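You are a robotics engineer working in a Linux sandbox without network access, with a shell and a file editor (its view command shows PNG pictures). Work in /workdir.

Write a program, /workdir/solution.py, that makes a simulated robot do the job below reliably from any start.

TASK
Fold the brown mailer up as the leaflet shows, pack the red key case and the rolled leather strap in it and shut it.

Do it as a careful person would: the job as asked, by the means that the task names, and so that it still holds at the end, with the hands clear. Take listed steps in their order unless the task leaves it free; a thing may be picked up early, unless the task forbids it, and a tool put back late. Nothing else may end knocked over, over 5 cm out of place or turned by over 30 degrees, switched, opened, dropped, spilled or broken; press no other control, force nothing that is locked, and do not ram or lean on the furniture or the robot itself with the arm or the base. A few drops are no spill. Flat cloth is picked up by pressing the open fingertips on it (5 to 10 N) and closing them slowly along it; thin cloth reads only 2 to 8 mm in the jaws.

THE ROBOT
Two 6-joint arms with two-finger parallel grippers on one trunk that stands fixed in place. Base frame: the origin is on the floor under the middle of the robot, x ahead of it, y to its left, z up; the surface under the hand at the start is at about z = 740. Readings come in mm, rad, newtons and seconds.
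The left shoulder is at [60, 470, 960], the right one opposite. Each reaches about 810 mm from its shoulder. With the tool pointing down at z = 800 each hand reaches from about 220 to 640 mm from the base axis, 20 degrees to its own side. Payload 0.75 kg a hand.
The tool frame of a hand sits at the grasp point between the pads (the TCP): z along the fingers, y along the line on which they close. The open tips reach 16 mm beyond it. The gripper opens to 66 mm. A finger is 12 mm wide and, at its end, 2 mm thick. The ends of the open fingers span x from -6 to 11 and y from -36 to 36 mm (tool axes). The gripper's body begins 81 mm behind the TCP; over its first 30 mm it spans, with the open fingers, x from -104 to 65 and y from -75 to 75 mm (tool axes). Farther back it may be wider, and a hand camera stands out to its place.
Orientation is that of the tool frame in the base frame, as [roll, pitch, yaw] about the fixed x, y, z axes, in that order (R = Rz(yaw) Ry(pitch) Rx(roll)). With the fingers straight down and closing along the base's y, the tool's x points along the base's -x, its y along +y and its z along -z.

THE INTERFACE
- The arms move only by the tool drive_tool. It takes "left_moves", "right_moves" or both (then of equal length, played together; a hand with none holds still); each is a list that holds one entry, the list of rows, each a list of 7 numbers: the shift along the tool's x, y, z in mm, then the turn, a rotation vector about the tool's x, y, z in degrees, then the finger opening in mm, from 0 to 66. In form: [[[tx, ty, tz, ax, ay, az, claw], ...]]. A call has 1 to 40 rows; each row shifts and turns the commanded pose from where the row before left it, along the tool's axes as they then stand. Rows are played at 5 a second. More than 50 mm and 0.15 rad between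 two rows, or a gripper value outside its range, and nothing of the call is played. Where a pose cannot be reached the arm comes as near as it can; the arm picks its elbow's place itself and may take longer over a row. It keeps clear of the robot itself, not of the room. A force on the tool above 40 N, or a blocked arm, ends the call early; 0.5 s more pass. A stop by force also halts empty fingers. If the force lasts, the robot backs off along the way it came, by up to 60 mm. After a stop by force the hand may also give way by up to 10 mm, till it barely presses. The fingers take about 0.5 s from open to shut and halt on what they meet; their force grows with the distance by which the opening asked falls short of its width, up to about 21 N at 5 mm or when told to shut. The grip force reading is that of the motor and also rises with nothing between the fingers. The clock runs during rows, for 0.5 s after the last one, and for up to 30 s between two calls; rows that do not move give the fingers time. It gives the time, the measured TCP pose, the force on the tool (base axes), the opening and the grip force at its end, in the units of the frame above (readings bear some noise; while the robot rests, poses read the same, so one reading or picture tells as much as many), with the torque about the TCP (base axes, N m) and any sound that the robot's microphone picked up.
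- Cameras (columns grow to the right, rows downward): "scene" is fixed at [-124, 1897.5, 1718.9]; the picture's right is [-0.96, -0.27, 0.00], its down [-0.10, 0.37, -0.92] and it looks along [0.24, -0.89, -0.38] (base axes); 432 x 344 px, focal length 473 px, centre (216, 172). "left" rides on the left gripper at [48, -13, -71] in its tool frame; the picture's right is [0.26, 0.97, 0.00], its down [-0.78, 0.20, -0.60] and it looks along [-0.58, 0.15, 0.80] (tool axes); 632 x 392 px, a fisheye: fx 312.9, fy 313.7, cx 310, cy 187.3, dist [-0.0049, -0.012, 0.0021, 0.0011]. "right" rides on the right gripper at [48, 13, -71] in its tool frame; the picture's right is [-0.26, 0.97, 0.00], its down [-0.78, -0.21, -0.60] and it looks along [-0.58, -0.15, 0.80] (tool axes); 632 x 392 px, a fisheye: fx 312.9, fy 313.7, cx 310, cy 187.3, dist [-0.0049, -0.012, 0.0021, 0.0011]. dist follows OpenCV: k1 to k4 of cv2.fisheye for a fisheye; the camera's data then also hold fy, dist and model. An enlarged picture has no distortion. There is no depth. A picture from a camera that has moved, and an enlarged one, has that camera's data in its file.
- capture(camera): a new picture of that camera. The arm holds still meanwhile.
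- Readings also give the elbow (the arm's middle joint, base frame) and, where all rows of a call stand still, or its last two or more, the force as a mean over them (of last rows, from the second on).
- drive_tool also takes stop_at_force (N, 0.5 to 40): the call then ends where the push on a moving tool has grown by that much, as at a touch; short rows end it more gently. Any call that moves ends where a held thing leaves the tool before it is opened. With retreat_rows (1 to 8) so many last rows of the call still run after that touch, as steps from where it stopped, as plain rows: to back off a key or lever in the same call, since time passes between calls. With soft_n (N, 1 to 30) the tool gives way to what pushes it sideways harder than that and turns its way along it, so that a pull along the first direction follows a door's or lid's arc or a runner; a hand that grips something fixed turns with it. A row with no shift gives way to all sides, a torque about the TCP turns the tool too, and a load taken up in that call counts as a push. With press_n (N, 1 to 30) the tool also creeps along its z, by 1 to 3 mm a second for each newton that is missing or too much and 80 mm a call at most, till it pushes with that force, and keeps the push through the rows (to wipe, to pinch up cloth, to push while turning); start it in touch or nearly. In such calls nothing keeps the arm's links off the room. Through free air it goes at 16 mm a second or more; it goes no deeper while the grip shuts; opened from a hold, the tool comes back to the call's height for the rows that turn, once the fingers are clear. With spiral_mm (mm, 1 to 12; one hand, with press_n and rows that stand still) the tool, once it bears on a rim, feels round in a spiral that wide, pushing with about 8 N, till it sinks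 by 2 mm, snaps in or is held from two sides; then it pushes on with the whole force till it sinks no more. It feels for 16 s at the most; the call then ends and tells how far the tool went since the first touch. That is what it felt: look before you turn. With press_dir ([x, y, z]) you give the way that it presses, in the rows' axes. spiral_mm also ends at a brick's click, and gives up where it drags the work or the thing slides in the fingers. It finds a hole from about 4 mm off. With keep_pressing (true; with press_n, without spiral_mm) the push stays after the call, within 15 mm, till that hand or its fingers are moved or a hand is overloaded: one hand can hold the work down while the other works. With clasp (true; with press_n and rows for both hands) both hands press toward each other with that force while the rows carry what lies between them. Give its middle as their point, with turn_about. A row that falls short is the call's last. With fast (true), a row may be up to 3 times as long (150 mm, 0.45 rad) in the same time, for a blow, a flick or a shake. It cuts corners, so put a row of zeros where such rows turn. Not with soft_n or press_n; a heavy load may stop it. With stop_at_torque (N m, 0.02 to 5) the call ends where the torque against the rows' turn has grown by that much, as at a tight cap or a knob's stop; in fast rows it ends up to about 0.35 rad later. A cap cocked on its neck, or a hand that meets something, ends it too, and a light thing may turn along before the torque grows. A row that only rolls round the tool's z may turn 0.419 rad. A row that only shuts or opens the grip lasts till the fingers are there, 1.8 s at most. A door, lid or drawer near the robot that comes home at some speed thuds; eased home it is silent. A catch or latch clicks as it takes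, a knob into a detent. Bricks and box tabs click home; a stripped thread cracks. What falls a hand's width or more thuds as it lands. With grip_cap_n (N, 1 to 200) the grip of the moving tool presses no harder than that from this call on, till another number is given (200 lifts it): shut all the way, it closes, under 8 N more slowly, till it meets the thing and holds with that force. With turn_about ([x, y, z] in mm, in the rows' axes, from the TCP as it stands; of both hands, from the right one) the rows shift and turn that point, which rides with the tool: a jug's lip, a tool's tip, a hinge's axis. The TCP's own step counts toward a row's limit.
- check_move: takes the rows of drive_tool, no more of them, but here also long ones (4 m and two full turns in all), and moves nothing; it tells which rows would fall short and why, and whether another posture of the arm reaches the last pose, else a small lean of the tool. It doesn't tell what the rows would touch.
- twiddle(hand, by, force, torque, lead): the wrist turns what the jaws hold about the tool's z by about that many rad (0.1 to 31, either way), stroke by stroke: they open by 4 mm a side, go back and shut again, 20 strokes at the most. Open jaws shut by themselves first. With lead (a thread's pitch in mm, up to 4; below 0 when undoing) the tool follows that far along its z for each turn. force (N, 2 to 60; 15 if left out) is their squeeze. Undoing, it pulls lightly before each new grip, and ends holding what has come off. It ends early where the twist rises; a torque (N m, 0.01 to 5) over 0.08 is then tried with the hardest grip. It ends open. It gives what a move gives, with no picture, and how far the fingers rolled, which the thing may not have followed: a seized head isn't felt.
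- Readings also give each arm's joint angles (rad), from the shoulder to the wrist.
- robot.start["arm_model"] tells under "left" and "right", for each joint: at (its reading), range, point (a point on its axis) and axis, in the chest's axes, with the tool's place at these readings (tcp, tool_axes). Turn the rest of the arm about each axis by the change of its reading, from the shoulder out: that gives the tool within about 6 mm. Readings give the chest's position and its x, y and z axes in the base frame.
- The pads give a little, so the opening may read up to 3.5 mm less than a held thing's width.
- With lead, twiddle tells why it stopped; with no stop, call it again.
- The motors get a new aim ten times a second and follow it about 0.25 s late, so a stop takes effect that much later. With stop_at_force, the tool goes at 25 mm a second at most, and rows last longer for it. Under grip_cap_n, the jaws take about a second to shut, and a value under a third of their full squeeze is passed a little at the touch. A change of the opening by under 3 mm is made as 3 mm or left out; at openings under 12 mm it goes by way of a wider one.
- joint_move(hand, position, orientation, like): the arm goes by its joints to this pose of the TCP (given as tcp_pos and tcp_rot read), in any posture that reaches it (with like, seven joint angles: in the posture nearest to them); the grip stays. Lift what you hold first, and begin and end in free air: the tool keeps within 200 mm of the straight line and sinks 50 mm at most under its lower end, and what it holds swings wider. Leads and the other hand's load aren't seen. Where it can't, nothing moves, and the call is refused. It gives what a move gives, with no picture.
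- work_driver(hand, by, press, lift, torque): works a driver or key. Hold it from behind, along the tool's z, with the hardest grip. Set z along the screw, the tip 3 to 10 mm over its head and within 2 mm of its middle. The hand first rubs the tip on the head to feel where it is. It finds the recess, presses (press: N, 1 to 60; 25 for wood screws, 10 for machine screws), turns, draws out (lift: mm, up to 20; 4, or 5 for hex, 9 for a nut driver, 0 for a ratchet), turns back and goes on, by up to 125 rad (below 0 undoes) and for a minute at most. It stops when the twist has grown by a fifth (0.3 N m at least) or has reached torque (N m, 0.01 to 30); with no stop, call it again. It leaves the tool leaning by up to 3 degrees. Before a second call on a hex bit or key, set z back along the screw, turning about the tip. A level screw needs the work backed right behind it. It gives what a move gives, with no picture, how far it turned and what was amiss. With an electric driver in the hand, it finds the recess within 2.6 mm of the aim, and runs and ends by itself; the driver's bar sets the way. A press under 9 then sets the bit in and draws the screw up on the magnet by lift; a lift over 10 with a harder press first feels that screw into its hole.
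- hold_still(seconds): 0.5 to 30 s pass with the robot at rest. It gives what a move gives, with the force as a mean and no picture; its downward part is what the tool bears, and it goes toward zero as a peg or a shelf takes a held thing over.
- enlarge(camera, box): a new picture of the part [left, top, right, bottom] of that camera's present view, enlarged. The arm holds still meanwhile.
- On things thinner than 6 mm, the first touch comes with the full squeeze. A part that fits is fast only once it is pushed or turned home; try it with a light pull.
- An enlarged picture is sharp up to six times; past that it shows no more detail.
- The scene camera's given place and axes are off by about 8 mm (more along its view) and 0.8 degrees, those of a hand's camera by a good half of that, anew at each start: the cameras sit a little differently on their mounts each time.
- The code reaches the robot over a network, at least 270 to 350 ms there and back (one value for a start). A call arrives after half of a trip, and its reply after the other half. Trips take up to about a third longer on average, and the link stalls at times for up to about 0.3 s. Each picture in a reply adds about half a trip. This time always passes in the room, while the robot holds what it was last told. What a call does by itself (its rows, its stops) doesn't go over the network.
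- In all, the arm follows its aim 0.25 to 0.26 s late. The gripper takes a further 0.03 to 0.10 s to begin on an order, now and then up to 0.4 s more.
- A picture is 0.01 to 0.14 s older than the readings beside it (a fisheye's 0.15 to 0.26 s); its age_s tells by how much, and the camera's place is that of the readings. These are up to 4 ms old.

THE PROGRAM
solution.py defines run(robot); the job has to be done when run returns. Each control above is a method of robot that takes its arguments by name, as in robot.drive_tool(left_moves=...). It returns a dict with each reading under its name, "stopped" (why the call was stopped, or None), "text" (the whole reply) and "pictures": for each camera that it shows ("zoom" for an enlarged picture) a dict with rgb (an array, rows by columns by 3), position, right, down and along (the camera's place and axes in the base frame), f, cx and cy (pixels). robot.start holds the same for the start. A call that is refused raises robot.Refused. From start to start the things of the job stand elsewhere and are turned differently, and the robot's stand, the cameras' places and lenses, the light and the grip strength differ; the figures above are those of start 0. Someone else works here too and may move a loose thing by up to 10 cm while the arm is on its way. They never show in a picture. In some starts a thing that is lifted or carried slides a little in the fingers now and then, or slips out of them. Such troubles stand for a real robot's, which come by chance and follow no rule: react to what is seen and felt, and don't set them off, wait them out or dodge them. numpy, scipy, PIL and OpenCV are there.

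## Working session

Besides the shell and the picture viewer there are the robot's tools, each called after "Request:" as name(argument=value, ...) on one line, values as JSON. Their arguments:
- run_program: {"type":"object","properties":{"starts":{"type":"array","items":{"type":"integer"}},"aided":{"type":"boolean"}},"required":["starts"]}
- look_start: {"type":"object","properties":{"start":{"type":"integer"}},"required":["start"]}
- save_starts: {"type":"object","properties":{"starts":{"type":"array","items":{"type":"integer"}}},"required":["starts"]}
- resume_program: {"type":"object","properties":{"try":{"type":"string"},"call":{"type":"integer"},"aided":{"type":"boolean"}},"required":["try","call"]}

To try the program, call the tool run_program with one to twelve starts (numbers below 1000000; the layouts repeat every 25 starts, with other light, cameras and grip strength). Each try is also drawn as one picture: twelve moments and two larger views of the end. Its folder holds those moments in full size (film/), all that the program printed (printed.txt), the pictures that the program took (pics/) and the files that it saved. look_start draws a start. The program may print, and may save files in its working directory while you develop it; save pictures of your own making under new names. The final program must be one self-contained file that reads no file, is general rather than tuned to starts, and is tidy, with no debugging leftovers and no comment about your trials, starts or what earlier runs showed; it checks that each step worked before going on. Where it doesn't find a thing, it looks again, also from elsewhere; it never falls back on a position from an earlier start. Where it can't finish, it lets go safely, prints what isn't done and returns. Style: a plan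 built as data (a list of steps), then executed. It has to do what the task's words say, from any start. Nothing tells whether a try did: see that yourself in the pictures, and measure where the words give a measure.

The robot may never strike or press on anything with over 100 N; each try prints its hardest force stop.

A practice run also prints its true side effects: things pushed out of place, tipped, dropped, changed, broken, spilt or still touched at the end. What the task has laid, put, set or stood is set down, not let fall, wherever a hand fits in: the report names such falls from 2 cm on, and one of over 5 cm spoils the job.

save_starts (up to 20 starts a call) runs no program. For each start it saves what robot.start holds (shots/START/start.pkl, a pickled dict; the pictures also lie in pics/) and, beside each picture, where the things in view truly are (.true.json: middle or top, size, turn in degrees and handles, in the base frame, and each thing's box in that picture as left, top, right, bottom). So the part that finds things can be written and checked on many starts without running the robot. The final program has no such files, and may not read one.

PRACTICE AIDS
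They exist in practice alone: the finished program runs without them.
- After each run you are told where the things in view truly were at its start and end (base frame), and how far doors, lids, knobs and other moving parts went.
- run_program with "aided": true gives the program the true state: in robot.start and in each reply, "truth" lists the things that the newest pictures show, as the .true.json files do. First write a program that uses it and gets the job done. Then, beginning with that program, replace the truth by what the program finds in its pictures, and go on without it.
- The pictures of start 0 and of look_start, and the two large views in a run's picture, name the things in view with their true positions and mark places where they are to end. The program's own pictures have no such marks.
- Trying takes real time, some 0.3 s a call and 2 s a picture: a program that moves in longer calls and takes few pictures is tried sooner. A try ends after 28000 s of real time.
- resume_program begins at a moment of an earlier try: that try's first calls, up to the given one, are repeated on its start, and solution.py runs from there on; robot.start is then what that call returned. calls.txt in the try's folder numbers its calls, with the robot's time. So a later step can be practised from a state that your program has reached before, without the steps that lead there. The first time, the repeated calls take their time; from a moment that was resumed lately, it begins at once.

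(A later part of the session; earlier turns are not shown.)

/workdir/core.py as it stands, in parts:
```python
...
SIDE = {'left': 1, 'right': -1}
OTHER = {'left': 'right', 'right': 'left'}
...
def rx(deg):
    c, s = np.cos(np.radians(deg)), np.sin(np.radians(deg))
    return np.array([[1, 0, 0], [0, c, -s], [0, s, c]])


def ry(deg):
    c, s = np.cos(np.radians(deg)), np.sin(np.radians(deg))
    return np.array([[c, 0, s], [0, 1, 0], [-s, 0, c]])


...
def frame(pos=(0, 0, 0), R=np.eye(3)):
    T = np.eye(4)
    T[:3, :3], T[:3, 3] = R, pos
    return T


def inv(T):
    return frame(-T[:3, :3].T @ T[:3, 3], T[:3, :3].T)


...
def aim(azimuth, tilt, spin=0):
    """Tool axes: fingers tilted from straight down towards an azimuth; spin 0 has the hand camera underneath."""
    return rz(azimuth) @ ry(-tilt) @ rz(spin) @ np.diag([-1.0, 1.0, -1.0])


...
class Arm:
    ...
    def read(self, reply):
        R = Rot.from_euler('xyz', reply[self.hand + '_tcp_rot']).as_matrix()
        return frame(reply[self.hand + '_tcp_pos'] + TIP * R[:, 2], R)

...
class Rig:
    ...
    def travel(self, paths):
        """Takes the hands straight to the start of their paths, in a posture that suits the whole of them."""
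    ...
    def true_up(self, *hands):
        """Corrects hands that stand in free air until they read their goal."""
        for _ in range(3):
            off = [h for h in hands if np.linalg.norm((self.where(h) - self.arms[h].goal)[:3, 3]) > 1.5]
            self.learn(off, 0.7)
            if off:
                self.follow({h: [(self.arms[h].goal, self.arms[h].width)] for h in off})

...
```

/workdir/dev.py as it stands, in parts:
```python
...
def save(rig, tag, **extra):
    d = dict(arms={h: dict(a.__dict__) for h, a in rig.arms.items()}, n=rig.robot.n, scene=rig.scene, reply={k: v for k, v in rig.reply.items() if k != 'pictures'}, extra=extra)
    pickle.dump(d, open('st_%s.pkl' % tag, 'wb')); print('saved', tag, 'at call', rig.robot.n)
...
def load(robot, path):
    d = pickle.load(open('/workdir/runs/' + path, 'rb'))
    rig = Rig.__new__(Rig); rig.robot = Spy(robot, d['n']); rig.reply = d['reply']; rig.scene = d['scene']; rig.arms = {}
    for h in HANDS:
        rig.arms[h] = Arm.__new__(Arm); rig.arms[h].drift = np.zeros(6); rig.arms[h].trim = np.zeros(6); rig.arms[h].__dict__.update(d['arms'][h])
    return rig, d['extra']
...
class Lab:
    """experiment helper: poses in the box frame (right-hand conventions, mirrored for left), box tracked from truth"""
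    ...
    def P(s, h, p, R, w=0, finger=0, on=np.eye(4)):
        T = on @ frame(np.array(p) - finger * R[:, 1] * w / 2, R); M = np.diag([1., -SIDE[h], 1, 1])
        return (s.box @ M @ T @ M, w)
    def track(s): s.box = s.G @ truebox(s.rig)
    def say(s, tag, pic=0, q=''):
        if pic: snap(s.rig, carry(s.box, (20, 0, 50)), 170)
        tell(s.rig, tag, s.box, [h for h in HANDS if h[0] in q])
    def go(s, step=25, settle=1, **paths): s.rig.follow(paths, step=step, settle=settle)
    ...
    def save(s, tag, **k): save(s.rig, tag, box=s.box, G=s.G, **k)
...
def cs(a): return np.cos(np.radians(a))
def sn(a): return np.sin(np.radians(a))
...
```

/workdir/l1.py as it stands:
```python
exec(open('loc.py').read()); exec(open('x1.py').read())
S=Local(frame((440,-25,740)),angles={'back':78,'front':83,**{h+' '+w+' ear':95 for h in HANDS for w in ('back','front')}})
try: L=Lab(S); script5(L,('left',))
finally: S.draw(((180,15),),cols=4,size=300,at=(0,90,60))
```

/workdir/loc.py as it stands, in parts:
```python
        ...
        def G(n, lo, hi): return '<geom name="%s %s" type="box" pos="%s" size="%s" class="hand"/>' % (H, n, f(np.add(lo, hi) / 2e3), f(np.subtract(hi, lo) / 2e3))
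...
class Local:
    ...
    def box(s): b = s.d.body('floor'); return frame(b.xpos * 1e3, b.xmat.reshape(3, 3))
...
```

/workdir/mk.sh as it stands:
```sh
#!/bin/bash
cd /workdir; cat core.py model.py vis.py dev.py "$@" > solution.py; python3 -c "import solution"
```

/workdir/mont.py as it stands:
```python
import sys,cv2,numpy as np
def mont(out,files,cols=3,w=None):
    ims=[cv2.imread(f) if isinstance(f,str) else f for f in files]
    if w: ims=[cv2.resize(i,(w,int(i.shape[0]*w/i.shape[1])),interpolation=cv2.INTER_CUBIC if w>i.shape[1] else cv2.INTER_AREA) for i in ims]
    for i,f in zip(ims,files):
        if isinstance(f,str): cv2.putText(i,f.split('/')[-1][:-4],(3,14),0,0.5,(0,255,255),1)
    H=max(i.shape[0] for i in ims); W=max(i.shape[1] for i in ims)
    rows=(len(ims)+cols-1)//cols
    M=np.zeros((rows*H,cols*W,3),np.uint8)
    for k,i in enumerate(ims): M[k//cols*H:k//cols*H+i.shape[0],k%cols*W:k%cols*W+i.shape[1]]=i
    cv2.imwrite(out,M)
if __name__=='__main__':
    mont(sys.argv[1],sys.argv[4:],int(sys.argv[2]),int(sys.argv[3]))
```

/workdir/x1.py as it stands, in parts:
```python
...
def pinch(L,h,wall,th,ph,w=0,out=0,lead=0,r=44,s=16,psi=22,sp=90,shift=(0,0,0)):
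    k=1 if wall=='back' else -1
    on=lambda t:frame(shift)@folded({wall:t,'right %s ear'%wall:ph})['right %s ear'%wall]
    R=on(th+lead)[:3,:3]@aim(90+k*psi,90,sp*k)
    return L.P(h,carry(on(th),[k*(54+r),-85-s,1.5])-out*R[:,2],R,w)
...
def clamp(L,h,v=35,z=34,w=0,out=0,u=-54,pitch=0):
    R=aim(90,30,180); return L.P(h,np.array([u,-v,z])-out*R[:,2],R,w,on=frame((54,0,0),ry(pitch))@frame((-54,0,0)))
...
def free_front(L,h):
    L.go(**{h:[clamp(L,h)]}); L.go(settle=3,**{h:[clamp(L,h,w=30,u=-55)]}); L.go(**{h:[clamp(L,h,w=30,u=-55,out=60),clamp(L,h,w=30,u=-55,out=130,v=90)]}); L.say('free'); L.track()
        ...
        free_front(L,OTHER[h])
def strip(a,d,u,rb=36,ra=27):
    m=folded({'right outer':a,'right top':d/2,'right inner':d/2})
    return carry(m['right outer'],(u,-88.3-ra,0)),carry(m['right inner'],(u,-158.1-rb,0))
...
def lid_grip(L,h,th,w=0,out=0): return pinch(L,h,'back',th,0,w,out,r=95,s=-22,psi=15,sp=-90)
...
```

```bash
cd /workdir && head -18 runs/043_start13/printed.txt | cut -c1-420; python3 mont.py pics/m.png 4 400 $(ls runs/043_start13/pics/*.png | head -16)
```

```text
[239 498s] press box [457.0, -32.0, 741.0] 4.0 t0 Linner=100 Louter=90 Ltop=79 back~83 front~82 lid~83 | l tip [-6.  82.3 67.3] err [ 0.  -1.7  6.3] F [-1.6  2.1  8.6] w 43.6
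  TEXT 240 ['heard: click, click']
[241 500s] press box [457.0, -32.0, 741.0] 4.0 t0 Linner=100 Louter=90 Ltop=80 back~86 front~86 lid~85 | l tip [-5.7 81.7 67.1] err [ 0.3 -2.3  9.1] F [-3.4  5.2 12.4] w 43.6
[243 502s] pressed box [457.0, -32.0, 741.0] 4.0 t0 Linner=100 Louter=90 Ltop=80 back~87 front~88 lid~87
{} ['stopped', 'text', 't', 'left_tcp_pos', 'left_tcp_rot', 'left_ft_force', 'left_wrist_torque', 'left_width', 'left_grasp_force', 'left_joint angles', 'left_elbow', 'right_tcp_pos', 'right_tcp_rot', 'right_ft_force', 'right_wrist_torque', 'right_width', 'right_grasp_force', 'right_joint angles', 'right_elbow', "left joints allow a turn about the tool's z of", 'chest position', 'chest axes', 'truth', 'pictures']
[251 515s] clamp box [457.0, -34.0, 742.0] 4.0 t0 Linner=100 Louter=90 Ltop=80 back~88 front~89 lid~88 | l tip [-54.   33.9  32.3] err [ 0.  -1.1  1.3] F [-4.9  5.8  4.2] w 2.0
[253 524s] pitch box [460.0, -33.0, 756.0] 4.0 t14 Linner=100 Louter=90 Ltop=80 Router=1 back~74 front~103 | l tip [-42.3  36.5  58.9] err [ 0.3  1.5 -0.2] F [-7.4  8.3  2.4] w 2.0
[258 531s] under box [460.0, -33.0, 756.0] 4.0 t14 Linner=100 Louter=90 Ltop=80 Router=1 back~74 front~104 | r tip [ -34.7 -185.2   20.5] err [-1.7 -0.5 -0.7] F [-7.5 -1.8  3.1] w 60.0
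[260 533s] down box [459.0, -34.0, 742.0] 5.0 t0 Linner=100 Louter=90 Ltop=80 Rinner=3 Router=7 Rtop=3 back~88 front~90 | l tip [-52.5  35.1  32.6] err [1.5 0.1 1.6] F [ 8.  -7.5 -3.4] w 2.0 | r tip [ -33.3 -185.2   28.3] err [-0.3 -1.8 -1.3] F [ 1.5  0.1 -6.6] w 60.0
[262 538s] lift box [458.0, -34.0, 742.0] 4.0 t0 Linner=100 Louter=90 Ltop=80 Rinner=6 Router=78 Rtop=7 back~88 front~90 lid~88 | r tip [-31.4 -77.6 124.9] err [ 1.6 -4.5 -1.8] F [-7.4 -5.6  0.8] w 60.0
[264 541s] rel box [457.0, -35.0, 742.0] 4.0 t0 Linner=100 Louter=90 Ltop=80 Rinner=1 Router=37 Rtop=1 back~88 front~90
saved rightlift at call 264
[270 550s] up box [457.0, -34.0, 743.0] 4.0 t0 Linner=100 Louter=90 Ltop=80 Rinner=2 Router=87 Rtop=2 back~88 front~90 lid~88 | r tip [   3.3 -106.3   74.3] err [ 3.3 -3.7 -0.7] F [-2.1 -2.2 -1.7] w 43.6
[272 553s] fold box [460.0, -31.0, 742.0] 6.0 t0 Linner=100 Louter=90 Ltop=80 Rinner=8 Router=90 Rtop=12 back~88 front~91 lid~87 | r tip [  6.8 -92.1  74. ] err [ 6.8 -8.5 -0.7] F [-0.6 -2.9 -4. ] w 43.6
[274 555s] fold box [461.0, -29.0, 742.0] 6.0 t1 Linner=100 Louter=90 Ltop=80 Rinner=11 Router=90 Rtop=37 back~88 front~91 lid~87 | r tip [  9.6 -82.8  67.8] err [  9.6 -11.3   1.3] F [ 0.  -3.6 -3.8] w 43.6
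[276 557s] fold box [460.0, -30.0, 742.0] 5.0 t0 Linner=100 Louter=90 Ltop=80 Rinner=9 Router=90 Rtop=75 back~88 front~90 lid~88 | r tip [  5.  -71.8  61. ] err [ 5.  -4.4  3.3] F [ 0.2 -1.7 -2.6] w 44.0
[278 560s] fold box [459.0, -31.0, 742.0] 5.0 t0 Linner=100 Louter=90 Ltop=80 Rinner=10 Router=90 Rtop=99 back~88 front~90 lid~88 | r tip [  3.2 -68.1  53. ] err [ 3.2 -1.4  1.6] F [-6.  -6.2  3.5] w 40.8
  TEXT 279 ['stopped in row 4 (right hand): the held thing left the tool; the commanded pose is now the measured one']
```

View /workdir/pics/m.png

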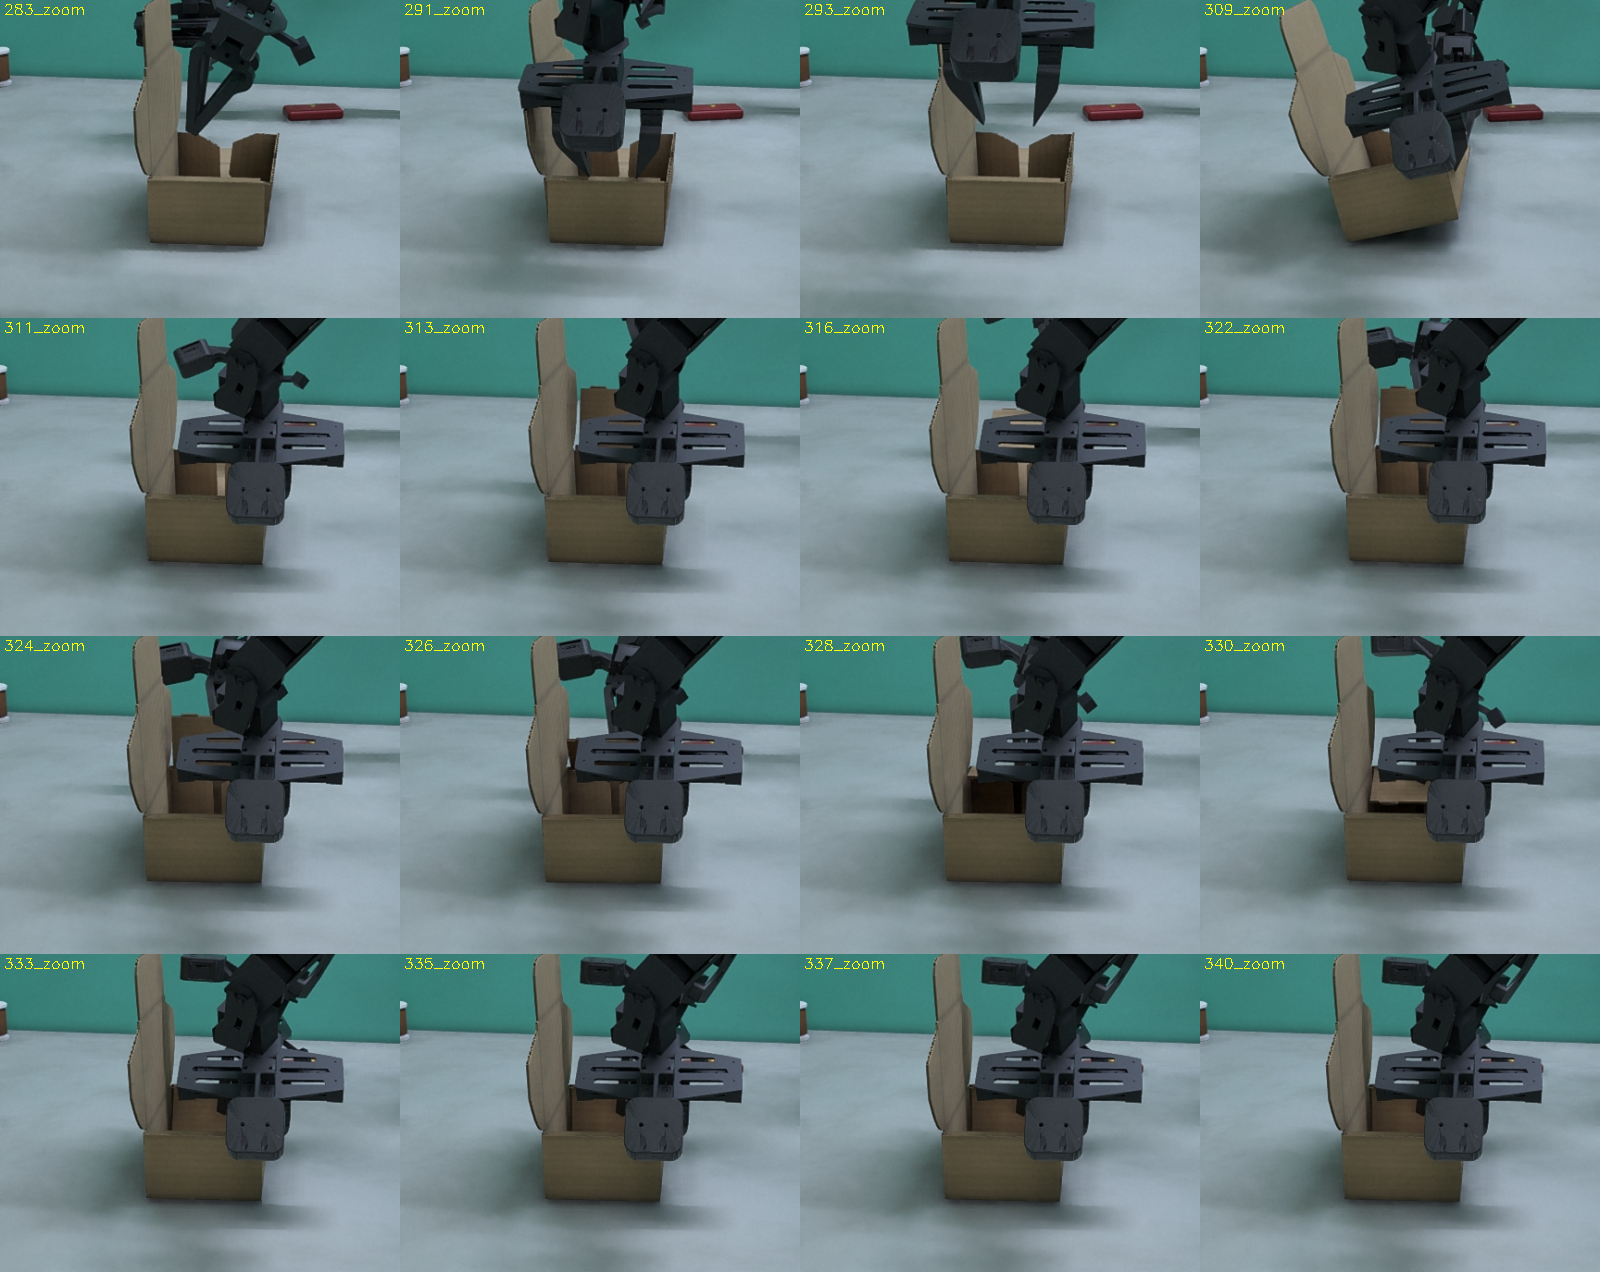

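```bash
cd /workdir
python3 - <<'E'
s=open('x1.py').read()
i=s.index('def strip(')
s=s[:i]+'''def lid_grip(L,h,th,w=0,out=0,roll=0):
    T,w=pinch(L,h,'back',th,0,w,out,r=95,s=-22,psi=15,sp=-90)
    X=L.box@frame((0,88*SIDE[h],0),rx(-SIDE[h]*roll))@frame((0,-88*SIDE[h],0))@inv(L.box)
    return X@T,w
def hold_lid(L,h,th=76,to=92):
    L.track(); L.travel(**{h:[lid_grip(L,h,th,50,110),lid_grip(L,h,th),lid_grip(L,h,to)]}); L.go(**{h:[lid_grip(L,h,th,50,78)]}); L.rig.true_up(h)
    L.go(15,**{h:[lid_grip(L,h,th,50)]}); L.go(settle=4,**{h:[lid_grip(L,h,th)]}); L.go(10,**{h:[lid_grip(L,h,to)]}); L.say('lid',1,h[0])
def free_lid(L,h,th=89):
    L.go(10,**{h:[lid_grip(L,h,th)]}); L.go(settle=3,**{h:[lid_grip(L,h,th,40)]}); L.go(**{h:[lid_grip(L,h,th,40,110)]}); L.say('free',1); L.track()
def side_lift(L,h,to,u=-33,top=85):
    R=aim(90,35,-90); o=OTHER[h]
    Q=lambda r,a,z=0:L.P(h,(u,-88.3-r*cs(a),z+r*sn(a)),R,60,-1)
    L.travel(**{h:[Q(150,0,70),Q(115,top),L.P(h,(0,-70,50),rx(45)@ry(-20)@aim(90,0,-90)),L.P(h,(0,-85,25),ry(-20)@aim(90,0,-90))]})
    L.go(**{o:[lid_grip(L,o,to,roll=5)]}); L.say('roll',0,o[0])
    L.go(**{h:[Q(145,0,5)]}); L.rig.true_up(h); L.go(8,**{h:[Q(121,0,4)]}); L.say('under',1,h[0])
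    L.go(8,**{h:[Q(120,4,4)],o:[lid_grip(L,o,to)]}); L.say('down',0,'lr')
    L.go(12,**{h:[Q(r,a,2) for r,a in ((118,15),(114,30),(110,45),(108,60),(108,72),(108,top))]}); L.say('lift',0,h[0])
    L.go(**{h:[Q(112,65),Q(120,45),Q(150,30),Q(165,30)]}); L.say('rel',1)
def side_fold(L,h,u=0):
    R=lambda t:rx(t)@ry(-np.interp(t,(0,50),(27,8)))@aim(90,0,-90)
    F=lambda o,z,tilt,w:L.P(h,(u,-o,z),R(tilt),w,1)
    A=lambda o,z,tilt,w:L.P(h,(u,-o,z),R(tilt),w,-1)
    L.go(**{h:[F(215,120,40,30),F(210,62,45,30)]}); L.go(**{h:[F(170,58,52,40)]}); L.rig.true_up(h)
    L.go(12,**{h:[F(148,70,55,44),F(120,87,55,44),F(90,93,55,44)]}); L.say('up',0,h[0])
    for p in (F(70,92,52,44),F(56,82,45,44),A(86,47,32,44),A(87,47,15,42),A(88,46,0,35),A(89,41,0,25),A(90,39,0,16)): L.go(8,**{h:[p]}); L.say('fold',0,h[0])
    L.go(settle=4,**{h:[A(85,39,0,0)]}); L.say('squeeze',1,h[0]); L.save(h+'sq')
    L.go(settle=3,**{h:[A(98,39,0,26)]}); L.go(**{h:[A(98,100,0,26),A(120,125,0,26)]}); L.say('off',1)
def press_roll(L,h,z=54):
    R=aim(90,20,180); P=lambda z,v=83:L.P(h,(-6,-v,z),R,44)
    L.travel(**{h:[P(120,100),P(60)]}); L.go(**{h:[P(75)]}); L.rig.true_up(h); L.go(5,**{h:[P(z+4)]}); L.say('press',0,h[0]); L.go(5,**{h:[P(z)]}); L.say('press',0,h[0])
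    L.go(**{h:[P(80),P(130,130)]}); L.say('pressed',1)
def script5(L):
    for h,th,to in (('left',76,92),('right',87,90)):
        hold_lid(L,OTHER[h],th,to); side_lift(L,h,to); L.save(h+'lift'); side_fold(L,h); press_roll(L,h); free_lid(L,OTHER[h]); L.save(h+'roll')
'''
open('x1.py','w').write(s)
E
sed -i "s/script5(L,('left',))/script5(L)/" l1.py; time python3 l1.py | cut -c1-260 | grep -v "^      q"
```

```text
lid       box [427.4 -24.9   1.2] y-0.1 t1 front=83 back=79 lid=12 LfrontE=95 LbackE=95 RfrontE=95 RbackE=95 | Rf+1~Rwing:14 Rf+1~lid:17 Rf-1~Rwing:13 Rf-1~lid:17 | 
roll      box [427.2 -25.5   8.3] y-0.2 t5 front=83 back=79 lid=12 LfrontE=95 LbackE=95 Louter=-2 RfrontE=95 RbackE=95 Router=5 | Rf+1~Rwing:13 Rf+1~lid:18 Rf-1~Rwing:12 Rf-1~lid:16 | 
under     box [427.1 -25.7   8. ] y-0.2 t5 front=83 back=79 lid=12 LfrontE=95 LbackE=95 Louter=-2 RfrontE=95 RbackE=95 Router=5 | Rf+1~Rwing:14 Rf+1~lid:11 Rf-1~Rwing:12 Rf-1~lid:12 | 
down      box [427.5 -25.6   1.1] y-0.1 t1 front=83 back=79 lid=12 LfrontE=95 LbackE=95 Louter=7 Ltop=5 Linner=4 RfrontE=95 RbackE=95 | Lf+1~Linner:1 Rf+1~Rwing:14 Rf+1~lid:12 Rf-1~Rwing:12 Rf-1~lid:13 | 
lift      box [427.6 -25.7   1.1] y-0.1 t1 front=83 back=79 lid=12 LfrontE=95 LbackE=95 Louter=65 Ltop=26 Linner=21 RfrontE=95 RbackE=95 | Lf+1~Linner:1 Rf+1~Rwing:10 Rf+1~lid:18 Rf-1~Rwing:9 Rf-1~lid:16 | 
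rel       box [427.6 -25.5   1.1] y-0.1 t1 front=83 back=79 lid=12 LfrontE=95 LbackE=95 Louter=29 Ltop=10 Linner=7 RfrontE=95 RbackE=95 | Lf+1~Linner:1 Rf+1~Rwing:10 Rf+1~lid:11 Rf-1~Rwing:9 Rf-1~lid:12 | 
up        box [427.6 -25.4   1.1] y0.0 t1 front=83 back=79 lid=12 LfrontE=95 LbackE=95 Louter=79 Ltop=22 Linner=16 RfrontE=95 RbackE=95 | Lf-1~Linner:1 Rf+1~Rwing:13 Rf+1~lid:18 Rf-1~Rwing:12 Rf-1~lid:16 | 
fold      box [427.6 -25.4   1.1] y0.1 t1 front=83 back=79 lid=12 LfrontE=95 LbackE=95 Louter=90 Ltop=24 Linner=18 RfrontE=95 RbackE=95 | Lf-1~Linner:1 Rf+1~Rwing:9 Rf+1~lid:12 Rf-1~Rwing:8 Rf-1~lid:13 | 
fold      box [427.8 -26.4   0.7] y0.2 t0 front=83 back=81 lid=12 LfrontE=95 LbackE=95 Louter=91 Ltop=40 Linner=29 RfrontE=95 RbackE=95 | Lf+1~Louter:3 Lf-1~Linner:2 LfrontE~Louter:3 Rf+1~Rwing:13 Rf+1~lid:12 Rf-1~Rwing:12 Rf-1~lid:13 | 
fold      box [428.2 -27.    0.7] y0.3 t1 front=82 back=81 lid=11 LfrontE=95 LbackE=95 Louter=91 Ltop=51 Linner=38 RfrontE=95 RbackE=95 | Lf+1~Louter:6 Lf-1~Linner:2 LbackE~Louter:2 LfrontE~Louter:3 Rf+1~Rwing:14 Rf+1~lid:10 Rf-1~Rwing:13 Rf-1~lid:10 | 
fold      box [428.  -27.    0.8] y0.2 t1 front=82 back=81 lid=11 LfrontE=95 LbackE=95 Louter=91 Ltop=63 Linner=47 RfrontE=95 RbackE=95 | Lf+1~Louter:7 Lf-1~Linner:2 LbackE~Louter:1 LfrontE~Louter:2 Rf+1~Rwing:14 Rf+1~lid:8 Rf-1~Rwing:12 Rf-1~lid:10 | 
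fold      box [433.  -30.2   1.2] y-0.4 t1 front=82 back=81 lid=12 flap=20 LfrontE=89 LbackE=89 Louter=87 Ltop=67 Linner=80 RfrontE=95 RbackE=95 | Ld405~flap:19 Lf+1~Louter:6 Lf-1~Linner:4 LbackE~Linner:7 LbackE~Louter:3 LfrontE~Linner:2 LfrontE~Louter:1 Rf+1~
fold      box [432.4 -29.2   1.7] y-0.4 t1 front=82 back=80 lid=12 flap=25 LfrontE=89 LbackE=89 Louter=88 Ltop=69 Linner=90 RfrontE=95 RbackE=95 | Ld405~flap:17 Lf-1~Linner:4 LbackE~Linner:6 LbackE~Louter:3 LfrontE~Linner:3 LfrontE~Louter:1 Rf+1~Rwing:13 Rf+1~
fold      box [430.7 -27.4   1.8] y-0.3 t1 front=82 back=80 lid=12 flap=27 LfrontE=89 LbackE=89 Louter=89 Ltop=73 Linner=98 RfrontE=95 RbackE=95 | Ld405~flap:11 Lf-1~Linner:4 LbackE~Linner:4 LbackE~Louter:2 LbackE~Ltop:2 LfrontE~Linner:3 LfrontE~Louter:1 Rf+1~
squeeze   box [430.2 -25.9   1.9] y-0.0 t1 front=82 back=81 lid=11 flap=20 LfrontE=89 LbackE=89 Louter=89 Ltop=89 Linner=90 RfrontE=95 RbackE=95 | Ld405~flap:11 Lf+1~Louter:20 Lf-1~Linner:27 LbackE~Linner:9 LbackE~Louter:8 LbackE~Ltop:47 LfrontE~Linner:9 Lfron
off       box [431.5 -22.1   4.6] y-0.0 t3 front=82 back=83 lid=8 flap=7 LfrontE=90 LbackE=90 Louter=89 Ltop=89 Linner=90 RfrontE=95 RbackE=95 Router=2 | Ld405~flap:11 Lf+1~Louter:17 Lf-1~Linner:25 LbackE~Linner:9 LbackE~Louter:2 LbackE~Ltop:13 LfrontE~Linner:
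press     box [430.7 -26.6   0. ] y0.0 t0 front=83 back=83 lid=9 flap=7 LfrontE=91 LbackE=91 Louter=91 Ltop=89 Linner=90 RfrontE=95 RbackE=95 | Lf+1~Louter:9 Lf+1~Ltop:6 Lf-1~Louter:3 Lrail~Lwing:7 LbackE~Louter:2 LbackE~Ltop:3 LfrontE~Linner:0 LfrontE~Louter:
press     box [431.  -27.1   0. ] y0.0 t0 front=83 back=83 lid=9 flap=7 LfrontE=91 LbackE=91 Louter=91 Ltop=89 Linner=90 RfrontE=95 RbackE=95 | Lf+1~Louter:10 Lf+1~Ltop:12 Lf-1~Lwing:2 Lrail~Lwing:10 LbackE~Louter:3 LbackE~Ltop:3 LfrontE~Louter:3 LfrontE~Ltop:
pressed   box [431.8 -25.9   1.2] y-0.0 t1 front=83 back=83 lid=8 flap=7 LfrontE=90 LbackE=90 Louter=90 Ltop=89 Linner=90 RfrontE=95 RbackE=95 | Lf+1~Louter:8 Lf+1~Ltop:12 Lrail~Lwing:8 LbackE~Louter:3 LbackE~Ltop:3 LfrontE~Louter:3 LfrontE~Ltop:4 Rf+1~Rwing:1
free      box [433.5 -25.7  -0. ] y-0.1 t0 front=83 back=83 flap=7 LfrontE=90 LbackE=90 Louter=90 Ltop=89 Linner=90 RfrontE=95 RbackE=95 | LbackE~Ltop:2 LfrontE~Ltop:3 Rf+1~Rwing:10 Rf+1~lid:12 Rf-1~Rwing:9 Rf-1~lid:13 floor~Linner:4 | 
lid       box [427.2 -25.8   0.7] y0.0 t1 front=83 back=83 lid=6 flap=7 LfrontE=90 LbackE=90 Louter=90 Ltop=89 Linner=90 RfrontE=95 RbackE=95 | Lf+1~Lwing:16 Lf+1~lid:11 Lf-1~Lwing:14 Lf-1~lid:13 LbackE~Ltop:2 LfrontE~Ltop:3 floor~Linner:3 | 
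roll      box [426.2 -24.9   7.4] y0.0 t5 front=83 back=83 lid=7 flap=7 LfrontE=90 LbackE=90 Louter=90 Ltop=89 Linner=90 RfrontE=95 RbackE=95 Router=-2 | Lf+1~Lwing:15 Lf+1~lid:9 Lf-1~Lwing:11 Lf-1~lid:13 LbackE~Ltop:1 LfrontE~Ltop:2 floor~Linner:3 | 
under     box [426.5 -24.8   7.3] y0.1 t5 front=83 back=83 lid=7 flap=7 LfrontE=90 LbackE=90 Louter=90 Ltop=89 Linner=90 RfrontE=95 RbackE=95 Router=-2 | Lf+1~Lwing:15 Lf+1~lid:9 Lf-1~Lwing:11 Lf-1~lid:13 LbackE~Ltop:1 LfrontE~Ltop:2 floor~Linner:3 | 
down      box [426.6 -25.1   0.7] y-0.0 t0 front=83 back=83 lid=7 flap=7 LfrontE=90 LbackE=90 Louter=90 Ltop=89 Linner=90 RfrontE=95 RbackE=95 Router=7 Rtop=4 Rinner=4 | Lf+1~Lwing:16 Lf+1~lid:11 Lf-1~Lwing:11 Lf-1~lid:13 LbackE~Ltop:1 LfrontE~Ltop:2 Rf-1~Rinn
lift      box [426.6 -24.8   0.7] y-0.1 t0 front=83 back=83 lid=7 flap=7 LfrontE=90 LbackE=90 Louter=90 Ltop=89 Linner=90 RfrontE=95 RbackE=95 Router=66 Rtop=26 Rinner=20 | Lf+1~Lwing:15 Lf+1~lid:11 Lf-1~Lwing:11 Lf-1~lid:13 LbackE~Ltop:1 LfrontE~Ltop:2 Rf-1~R
rel       box [426.7 -25.1   0.7] y-0.0 t0 front=83 back=83 lid=7 flap=7 LfrontE=90 LbackE=90 Louter=90 Ltop=89 Linner=90 RfrontE=95 RbackE=95 Router=30 Rtop=9 Rinner=7 | Lf+1~Lwing:15 Lf+1~lid:12 Lf-1~Lwing:11 Lf-1~lid:13 LbackE~Ltop:1 LfrontE~Ltop:2 Rf-1~Rin
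up        box [426.7 -24.9   0.8] y-0.1 t0 front=83 back=83 lid=7 flap=7 LfrontE=90 LbackE=90 Louter=90 Ltop=89 Linner=90 RfrontE=95 RbackE=95 Router=78 Rtop=22 Rinner=17 | Lf+1~Lwing:15 Lf+1~lid:10 Lf-1~Lwing:11 Lf-1~lid:13 LbackE~Ltop:1 LfrontE~Ltop:2 Rf+1~R
fold      box [426.8 -25.    0.8] y-0.2 t0 front=83 back=83 lid=7 flap=7 LfrontE=90 LbackE=90 Louter=90 Ltop=89 Linner=90 RfrontE=95 RbackE=95 Router=90 Rtop=24 Rinner=18 | Lf+1~Lwing:12 Lf+1~lid:11 Lf-1~Lwing:8 Lf-1~lid:13 LbackE~Ltop:1 LfrontE~Ltop:2 Rf+1~Ri
fold      box [427.  -24.1   0.7] y-0.1 t0 front=83 back=83 lid=7 flap=7 LfrontE=90 LbackE=90 Louter=90 Ltop=89 Linner=90 RfrontE=95 RbackE=95 Router=91 Rtop=40 Rinner=29 | Lf+1~Lwing:14 Lf+1~lid:11 Lf-1~Lwing:11 Lf-1~lid:14 LbackE~Ltop:1 LfrontE~Ltop:2 Rf+1~R
fold      box [427.  -22.8   0.9] y-0.4 t1 front=83 back=83 lid=7 flap=7 LfrontE=90 LbackE=90 Louter=90 Ltop=89 Linner=90 RfrontE=95 RbackE=95 Router=91 Rtop=52 Rinner=38 | Lf+1~Lwing:16 Lf+1~lid:19 Lf-1~Lwing:13 Lf-1~lid:14 LbackE~Ltop:1 LfrontE~Ltop:2 Rf+1~R
fold      box [426.3 -22.9   1.1] y-0.3 t1 front=83 back=83 lid=7 flap=7 LfrontE=90 LbackE=90 Louter=90 Ltop=89 Linner=90 RfrontE=95 RbackE=95 Router=91 Rtop=63 Rinner=48 | Lf+1~Lwing:16 Lf+1~lid:19 Lf-1~Lwing:12 Lf-1~lid:14 LbackE~Ltop:1 LfrontE~Ltop:2 Rf+1~R
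fold      box [431.3 -20.5   1.3] y0.1 t1 front=83 back=83 lid=7 flap=25 LfrontE=90 LbackE=90 Louter=90 Ltop=89 Linner=90 RfrontE=89 RbackE=89 Router=87 Rtop=66 Rinner=80 | Lf+1~Lwing:15 Lf+1~lid:19 Lf-1~Lwing:13 Lf-1~lid:14 LbackE~Ltop:2 LfrontE~Ltop:2 Rd405~
fold      box [430.9 -21.3   1.5] y0.5 t1 front=83 back=82 lid=8 flap=36 LfrontE=90 LbackE=90 Louter=90 Ltop=89 Linner=90 RfrontE=89 RbackE=89 Router=89 Rtop=73 Rinner=91 | Lf+1~Lwing:16 Lf+1~lid:14 Lf-1~Lwing:13 Lf-1~lid:14 LbackE~Ltop:5 LfrontE~Ltop:2 Rd405~
fold      box [429.6 -24.    1.6] y0.5 t1 front=83 back=82 lid=8 flap=35 LfrontE=90 LbackE=90 Louter=90 Ltop=89 Linner=90 RfrontE=89 RbackE=89 Router=89 Rtop=76 Rinner=95 | Lf+1~Lwing:17 Lf+1~lid:19 Lf-1~Lwing:12 Lf-1~lid:14 LbackE~Ltop:5 LfrontE~Ltop:2 Rd405~
squeeze   box [429.  -26.4   2. ] y0.3 t1 front=83 back=83 lid=7 flap=15 LfrontE=90 LbackE=90 Louter=90 Ltop=89 Linner=90 RfrontE=89 RbackE=89 Router=89 Rtop=90 Rinner=90 | Lf+1~Lwing:17 Lf+1~lid:15 Lf-1~Lwing:12 Lf-1~lid:13 LbackE~Ltop:5 LfrontE~Ltop:2 Rd405~
off       box [428.6 -27.    2.9] y0.1 t2 front=83 back=83 lid=6 flap=12 LfrontE=90 LbackE=90 Louter=90 Ltop=89 Linner=90 RfrontE=90 RbackE=90 Router=89 Rtop=90 Rinner=90 | Lf+1~Lwing:16 Lf+1~lid:10 Lf-1~Lwing:11 Lf-1~lid:13 LfrontE~Ltop:2 Rf+1~Rinner:21 Rf-1~
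press     box [428.3 -20.2   0.6] y-0.6 t1 front=83 back=83 lid=8 flap=12 LfrontE=90 LbackE=90 Louter=90 Ltop=89 Linner=90 RfrontE=91 RbackE=91 Rwing=-2 Router=90 Rtop=89 Rinner=90 | Lf+1~Lwing:16 Lf+1~lid:18 Lf-1~Lwing:12 Lf-1~lid:14 LbackE~Ltop:1 LfrontE~Lto
press     box [434.8 -17.7   1.6] y0.5 t1 front=83 back=84 lid=7 flap=12 LfrontE=90 LbackE=90 Louter=90 Ltop=89 Linner=90 RfrontE=91 RbackE=91 Router=90 Rtop=89 Rinner=90 | Lf+1~Lwing:15 Lf+1~lid:13 Lf-1~Lwing:12 Lf-1~lid:22 LbackE~Ltop:2 LfrontE~Ltop:1 Rf-1~R
pressed   box [432.4 -23.6   3.4] y0.0 t3 front=83 back=83 lid=5 flap=12 LfrontE=90 LbackE=90 Louter=90 Ltop=89 Linner=90 RfrontE=90 RbackE=90 Router=90 Rtop=89 Rinner=90 | Lf+1~Lwing:15 Lf+1~lid:12 Lf-1~Lwing:11 Lf-1~lid:13 LfrontE~Ltop:1 Rf-1~Router:17 Rf-1~
free      box [426.1 -23.1  -0. ] y-0.2 t0 front=83 back=83 flap=12 LfrontE=90 LbackE=90 Louter=90 Ltop=89 Linner=90 RfrontE=90 RbackE=90 Router=90 Rtop=89 Rinner=90 | Lf+1~Lwing:16 Lf+1~lid:11 Lf-1~Lwing:11 Lf-1~lid:13 LbackE~Ltop:0 LfrontE~Ltop:1 RbackE~Rtop
real	0m28.354s
user	0m28.156s
sys	0m0.183s
```

```bash
cd /workdir && python3 - <<'E'
s=open('x1.py').read()
s=s.replace("np.interp(t,(0,50),(27,8))","np.interp(t,(15,50),(32,10))").replace("def side_fold(L,h,u=0)","def side_fold(L,h,u=-3)")
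s=s.replace("R=aim(90,20,180); P=lambda z,v=83:L.P(h,(-6,-v,z),R,44)","R=ry(-15)@aim(90,20,180); P=lambda z,v=83:L.P(h,(-5,-v,z),R,0)")
open('x1.py','w').write(s)
E
python3 l1.py | grep -v "^      q" | sed 's/.*\(^[a-z]*\) .*| \(.*\) |/\1 \2 |/' | tr ' ' '\n' | grep -i "d405\|rail\|cam\|plat\|reach\|pitch\|hands" | sort | uniq -c
cat > r1.py <<'E'
def run(robot):
    rig,ex=load(robot,'032_start13/st_leftears.pkl'); L=Lab(rig,ex['box'],ex['G'])
    try:
        L.track(); b=L.box; L.box=L.G@frame((425,-25,740)); L.go(10,right=[clamp(L,'right')]); L.say('pulled',1); free_front(L,'right'); script5(L)
    except Trouble as e: print('TROUBLE',e); L.say('trouble',1,'lr')
E
./mk.sh x1.py r1.py
```

```text
      1 Lpitch=16
      1 Rpitch=21
      1 Rpitch=23
```

Request:
resume_program(try="032_start13", call=179, aided=true)

```text
start 13: the program ran to its end; ended at 438 s after 23 calls; force stops 0; side effects: order box lid is still touched; order box left inner is still touched; picture: runs/044_start13/film.png
truly, at the start (base frame, mm): brown mailer middle [320.0, -93.0, 741.0], turned -85.0 degrees; red key case middle [383.0, -435.0, 748.0], turned 19.0 degrees; brown mailer inside top [324.0, -93.0, 743.0], turned -85.0 degrees; rolled leather strap middle [370.0, 283.0, 751.0], turned -90.0 degrees; brown mailer right inner wall middle [337.0, -281.0, 741.0], turned to 0.0 degrees (shut 90.0, open 0.0); brown mailer right wall top middle [334.0, -247.0, 741.0], turned to 0.0 degrees (shut 90.0, open 0.0); brown mailer right outer wall middle [331.0, -213.0, 741.0], turned to -0.0 degrees (shut 90.0, open 0.0); brown mailer right back ear middle [414.0, -193.0, 741.0], turned to 0.0 degrees (shut 90.0, open 0.0); brown mailer left back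 ear middle [393.0, 23.0, 741.0], turned to 0.0 degrees (shut 90.0, open 0.0); brown mailer left outer wall middle [308.0, 26.0, 741.0], turned to -0.0 degrees (shut 90.0, open 0.0); brown mailer left wall top middle [305.0, 61.0, 741.0], turned to 0.0 degrees (shut 90.0, open 0.0); brown mailer right front ear middle [246.0, -209.0, 741.0], turned to -0.0 degrees (shut 90.0, open 0.0); brown mailer left inner wall middle [302.0, 95.0, 741.0], turned to 0.0 degrees (shut 90.0, open 0.0); brown mailer left lid wing middle [479.0, 23.0, 741.0], turned to 0.0 degrees (shut 90.0, open 0.0); brown mailer back wall middle [405.0, -85.0, 741.0], turned to -0.0 degrees (shut 90.0, open 0.0); brown mailer left front ear middle [226.0, 7.0, 741.0], turned to -0.0 degrees (shut 90.0, open 0.0)
truly, at the end (base frame, mm): brown mailer middle [425.0, -29.0, 742.0], turned -90.0 degrees; red key case middle [383.0, -435.0, 748.0], turned 19.0 degrees; rolled leather strap middle [370.0, 283.0, 751.0], turned -90.0 degrees; brown mailer right lid wing middle [478.0, -128.0, 858.0], turned to 0.2 degrees (shut 90.0, open 0.0); brown mailer left inner wall middle [424.0, 159.0, 756.0], turned to 3.0 degrees (shut 90.0, open 0.0); brown mailer left wall top middle [424.0, 125.0, 749.0], turned to 3.4 degrees (shut 90.0, open 0.0); brown mailer right back ear middle [456.0, -112.0, 772.0], turned to 94.6 degrees (shut 90.0, open 0.0); brown mailer lid middle [477.0, -28.0, 857.0], turned to 1.4 degrees (shut 90.0, open 0.0); brown mailer left outer wall middle [425.0, 91.0, 745.0], turned to 6.6 degrees (shut 90.0, open 0.0); brown mailer back wall middle [479.0, -29.0, 774.0], turned to 90.3 degrees (shut 90.0, open 0.0); brown mailer right front ear middle [391.0, -112.0, 775.0],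 turned to 94.5 degrees (shut 90.0, open 0.0); brown mailer left front ear middle [390.0, 54.0, 774.0], turned to 94.9 degrees (shut 90.0, open 0.0); brown mailer right outer wall middle [426.0, -149.0, 743.0], turned to 0.8 degrees (shut 90.0, open 0.0); brown mailer tuck flap middle [475.0, -28.0, 938.0], turned to -0.0 degrees (shut 90.0, open 0.0); brown mailer left back ear middle [455.0, 54.0, 772.0], turned to 95.5 degrees (shut 90.0, open 0.0); brown mailer left lid wing middle [477.0, 72.0, 857.0], turned to 0.2 degrees (shut 90.0, open 0.0)
truly, parts that move: brown mailer right inner wall turns from 90 (shut) to 0 (open) degrees: 0 at the start, 0 to 0.1 on the way, 0.1 at the end; brown mailer right wall top turns from 90 (shut) to 0 (open) degrees: 0 at the start, 0 to 0.2 on the way, 0.2 at the end; brown mailer right outer wall turns from 90 (shut) to 0 (open) degrees: -0 at the start, -0 to 4.6 on the way, 0.8 at the end; brown mailer right back ear turns from 90 (shut) to 0 (open) degrees: 0 at the start, 0 to 94.6 on the way, 94.6 at the end; brown mailer left back ear turns from 90 (shut) to 0 (open) degrees: 0 at the start, 0 to 95.5 on the way, 95.5 at the end; brown mailer left outer wall turns from 90 (shut) to 0 (open) degrees: -0 at the start, -0 to 6.6 on the way, 6.6 at the end; brown mailer left wall top turns from 90 (shut) to 0 (open) degrees: 0 at the start, 0 to 3.4 on the way, 3.4 at the end; brown mailer right front ear turns from 90 (shut) to 0 (open) degrees: -0 at the start, -0 to 94.5 on the way, 94.5 at the end
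[181 396s] pulled box [427.0, -26.0, 742.0] 0.0 t0  back~77 front~89 lid~77
[184 403s] free box [427.0, -26.0, 741.0] 0.0 t0  back~77 front~83 lid~77
[192 421s] lid box [426.0, -27.0, 742.0] 0.0 t0 lid=1 back~91 front~83 lid~92 | r tip [ 51.  -64.9  94.5] err [ 0.3 -1.9 -1.9] F [10.5  2.6 -7.6] w 2.0
[194 428s] roll box [426.0, -29.0, 749.0] 0.0 t5 lid=2 Router=4 back~91 front~83 lid~92 | r tip [ 51.7 -73.7  96.6] err [ 1.  -2.2 -1.7] F [2.9 0.1 2.3] w 2.0
[200 435s] under box [426.0, -29.0, 749.0] 0.0 t5 lid=2 Router=5 back~90 front~83 lid~92 | l tip [-35.5 185.   21.8] err [-2.5  0.3  0.6] F [-6.1  3.8  3.9] w 59.6
[201 437s] down box [425.0, -29.0, 742.0] 0.0 t0 Linner=3 Louter=7 Ltop=3 lid=1 Router=1 back~91 front~83 lid~92 | l tip [-35.1 184.   28.6] err [-2.1  0.6 -1. ] F [ 1.2 -0.5 -7.3] w 59.6 | r tip [ 50.6 -66.5  95. ] err [-0.1 -3.5 -1.4] F [-1.  -0.6 -4.8] w 2.0
TROUBLE the left hand cannot reach [386. 129. 826.], joints [ -33.   35.   44.  126.  -39. -176.]
[202 437s] trouble box [425.0, -29.0, 742.0] 0.0 t0 Linner=3 Louter=7 Ltop=3 lid=1 Router=1 back~91 front~83 lid~92 | l tip [-35.1 184.   28.6] err [-2.1  0.6 -1. ] F [ 1.2 -0.5 -7.3] w 59.6 | r tip [ 50.6 -66.5  95. ] err [-0.1 -3.5 -1.4] F [-1.  -0.6 -4.8] w 2.0
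```

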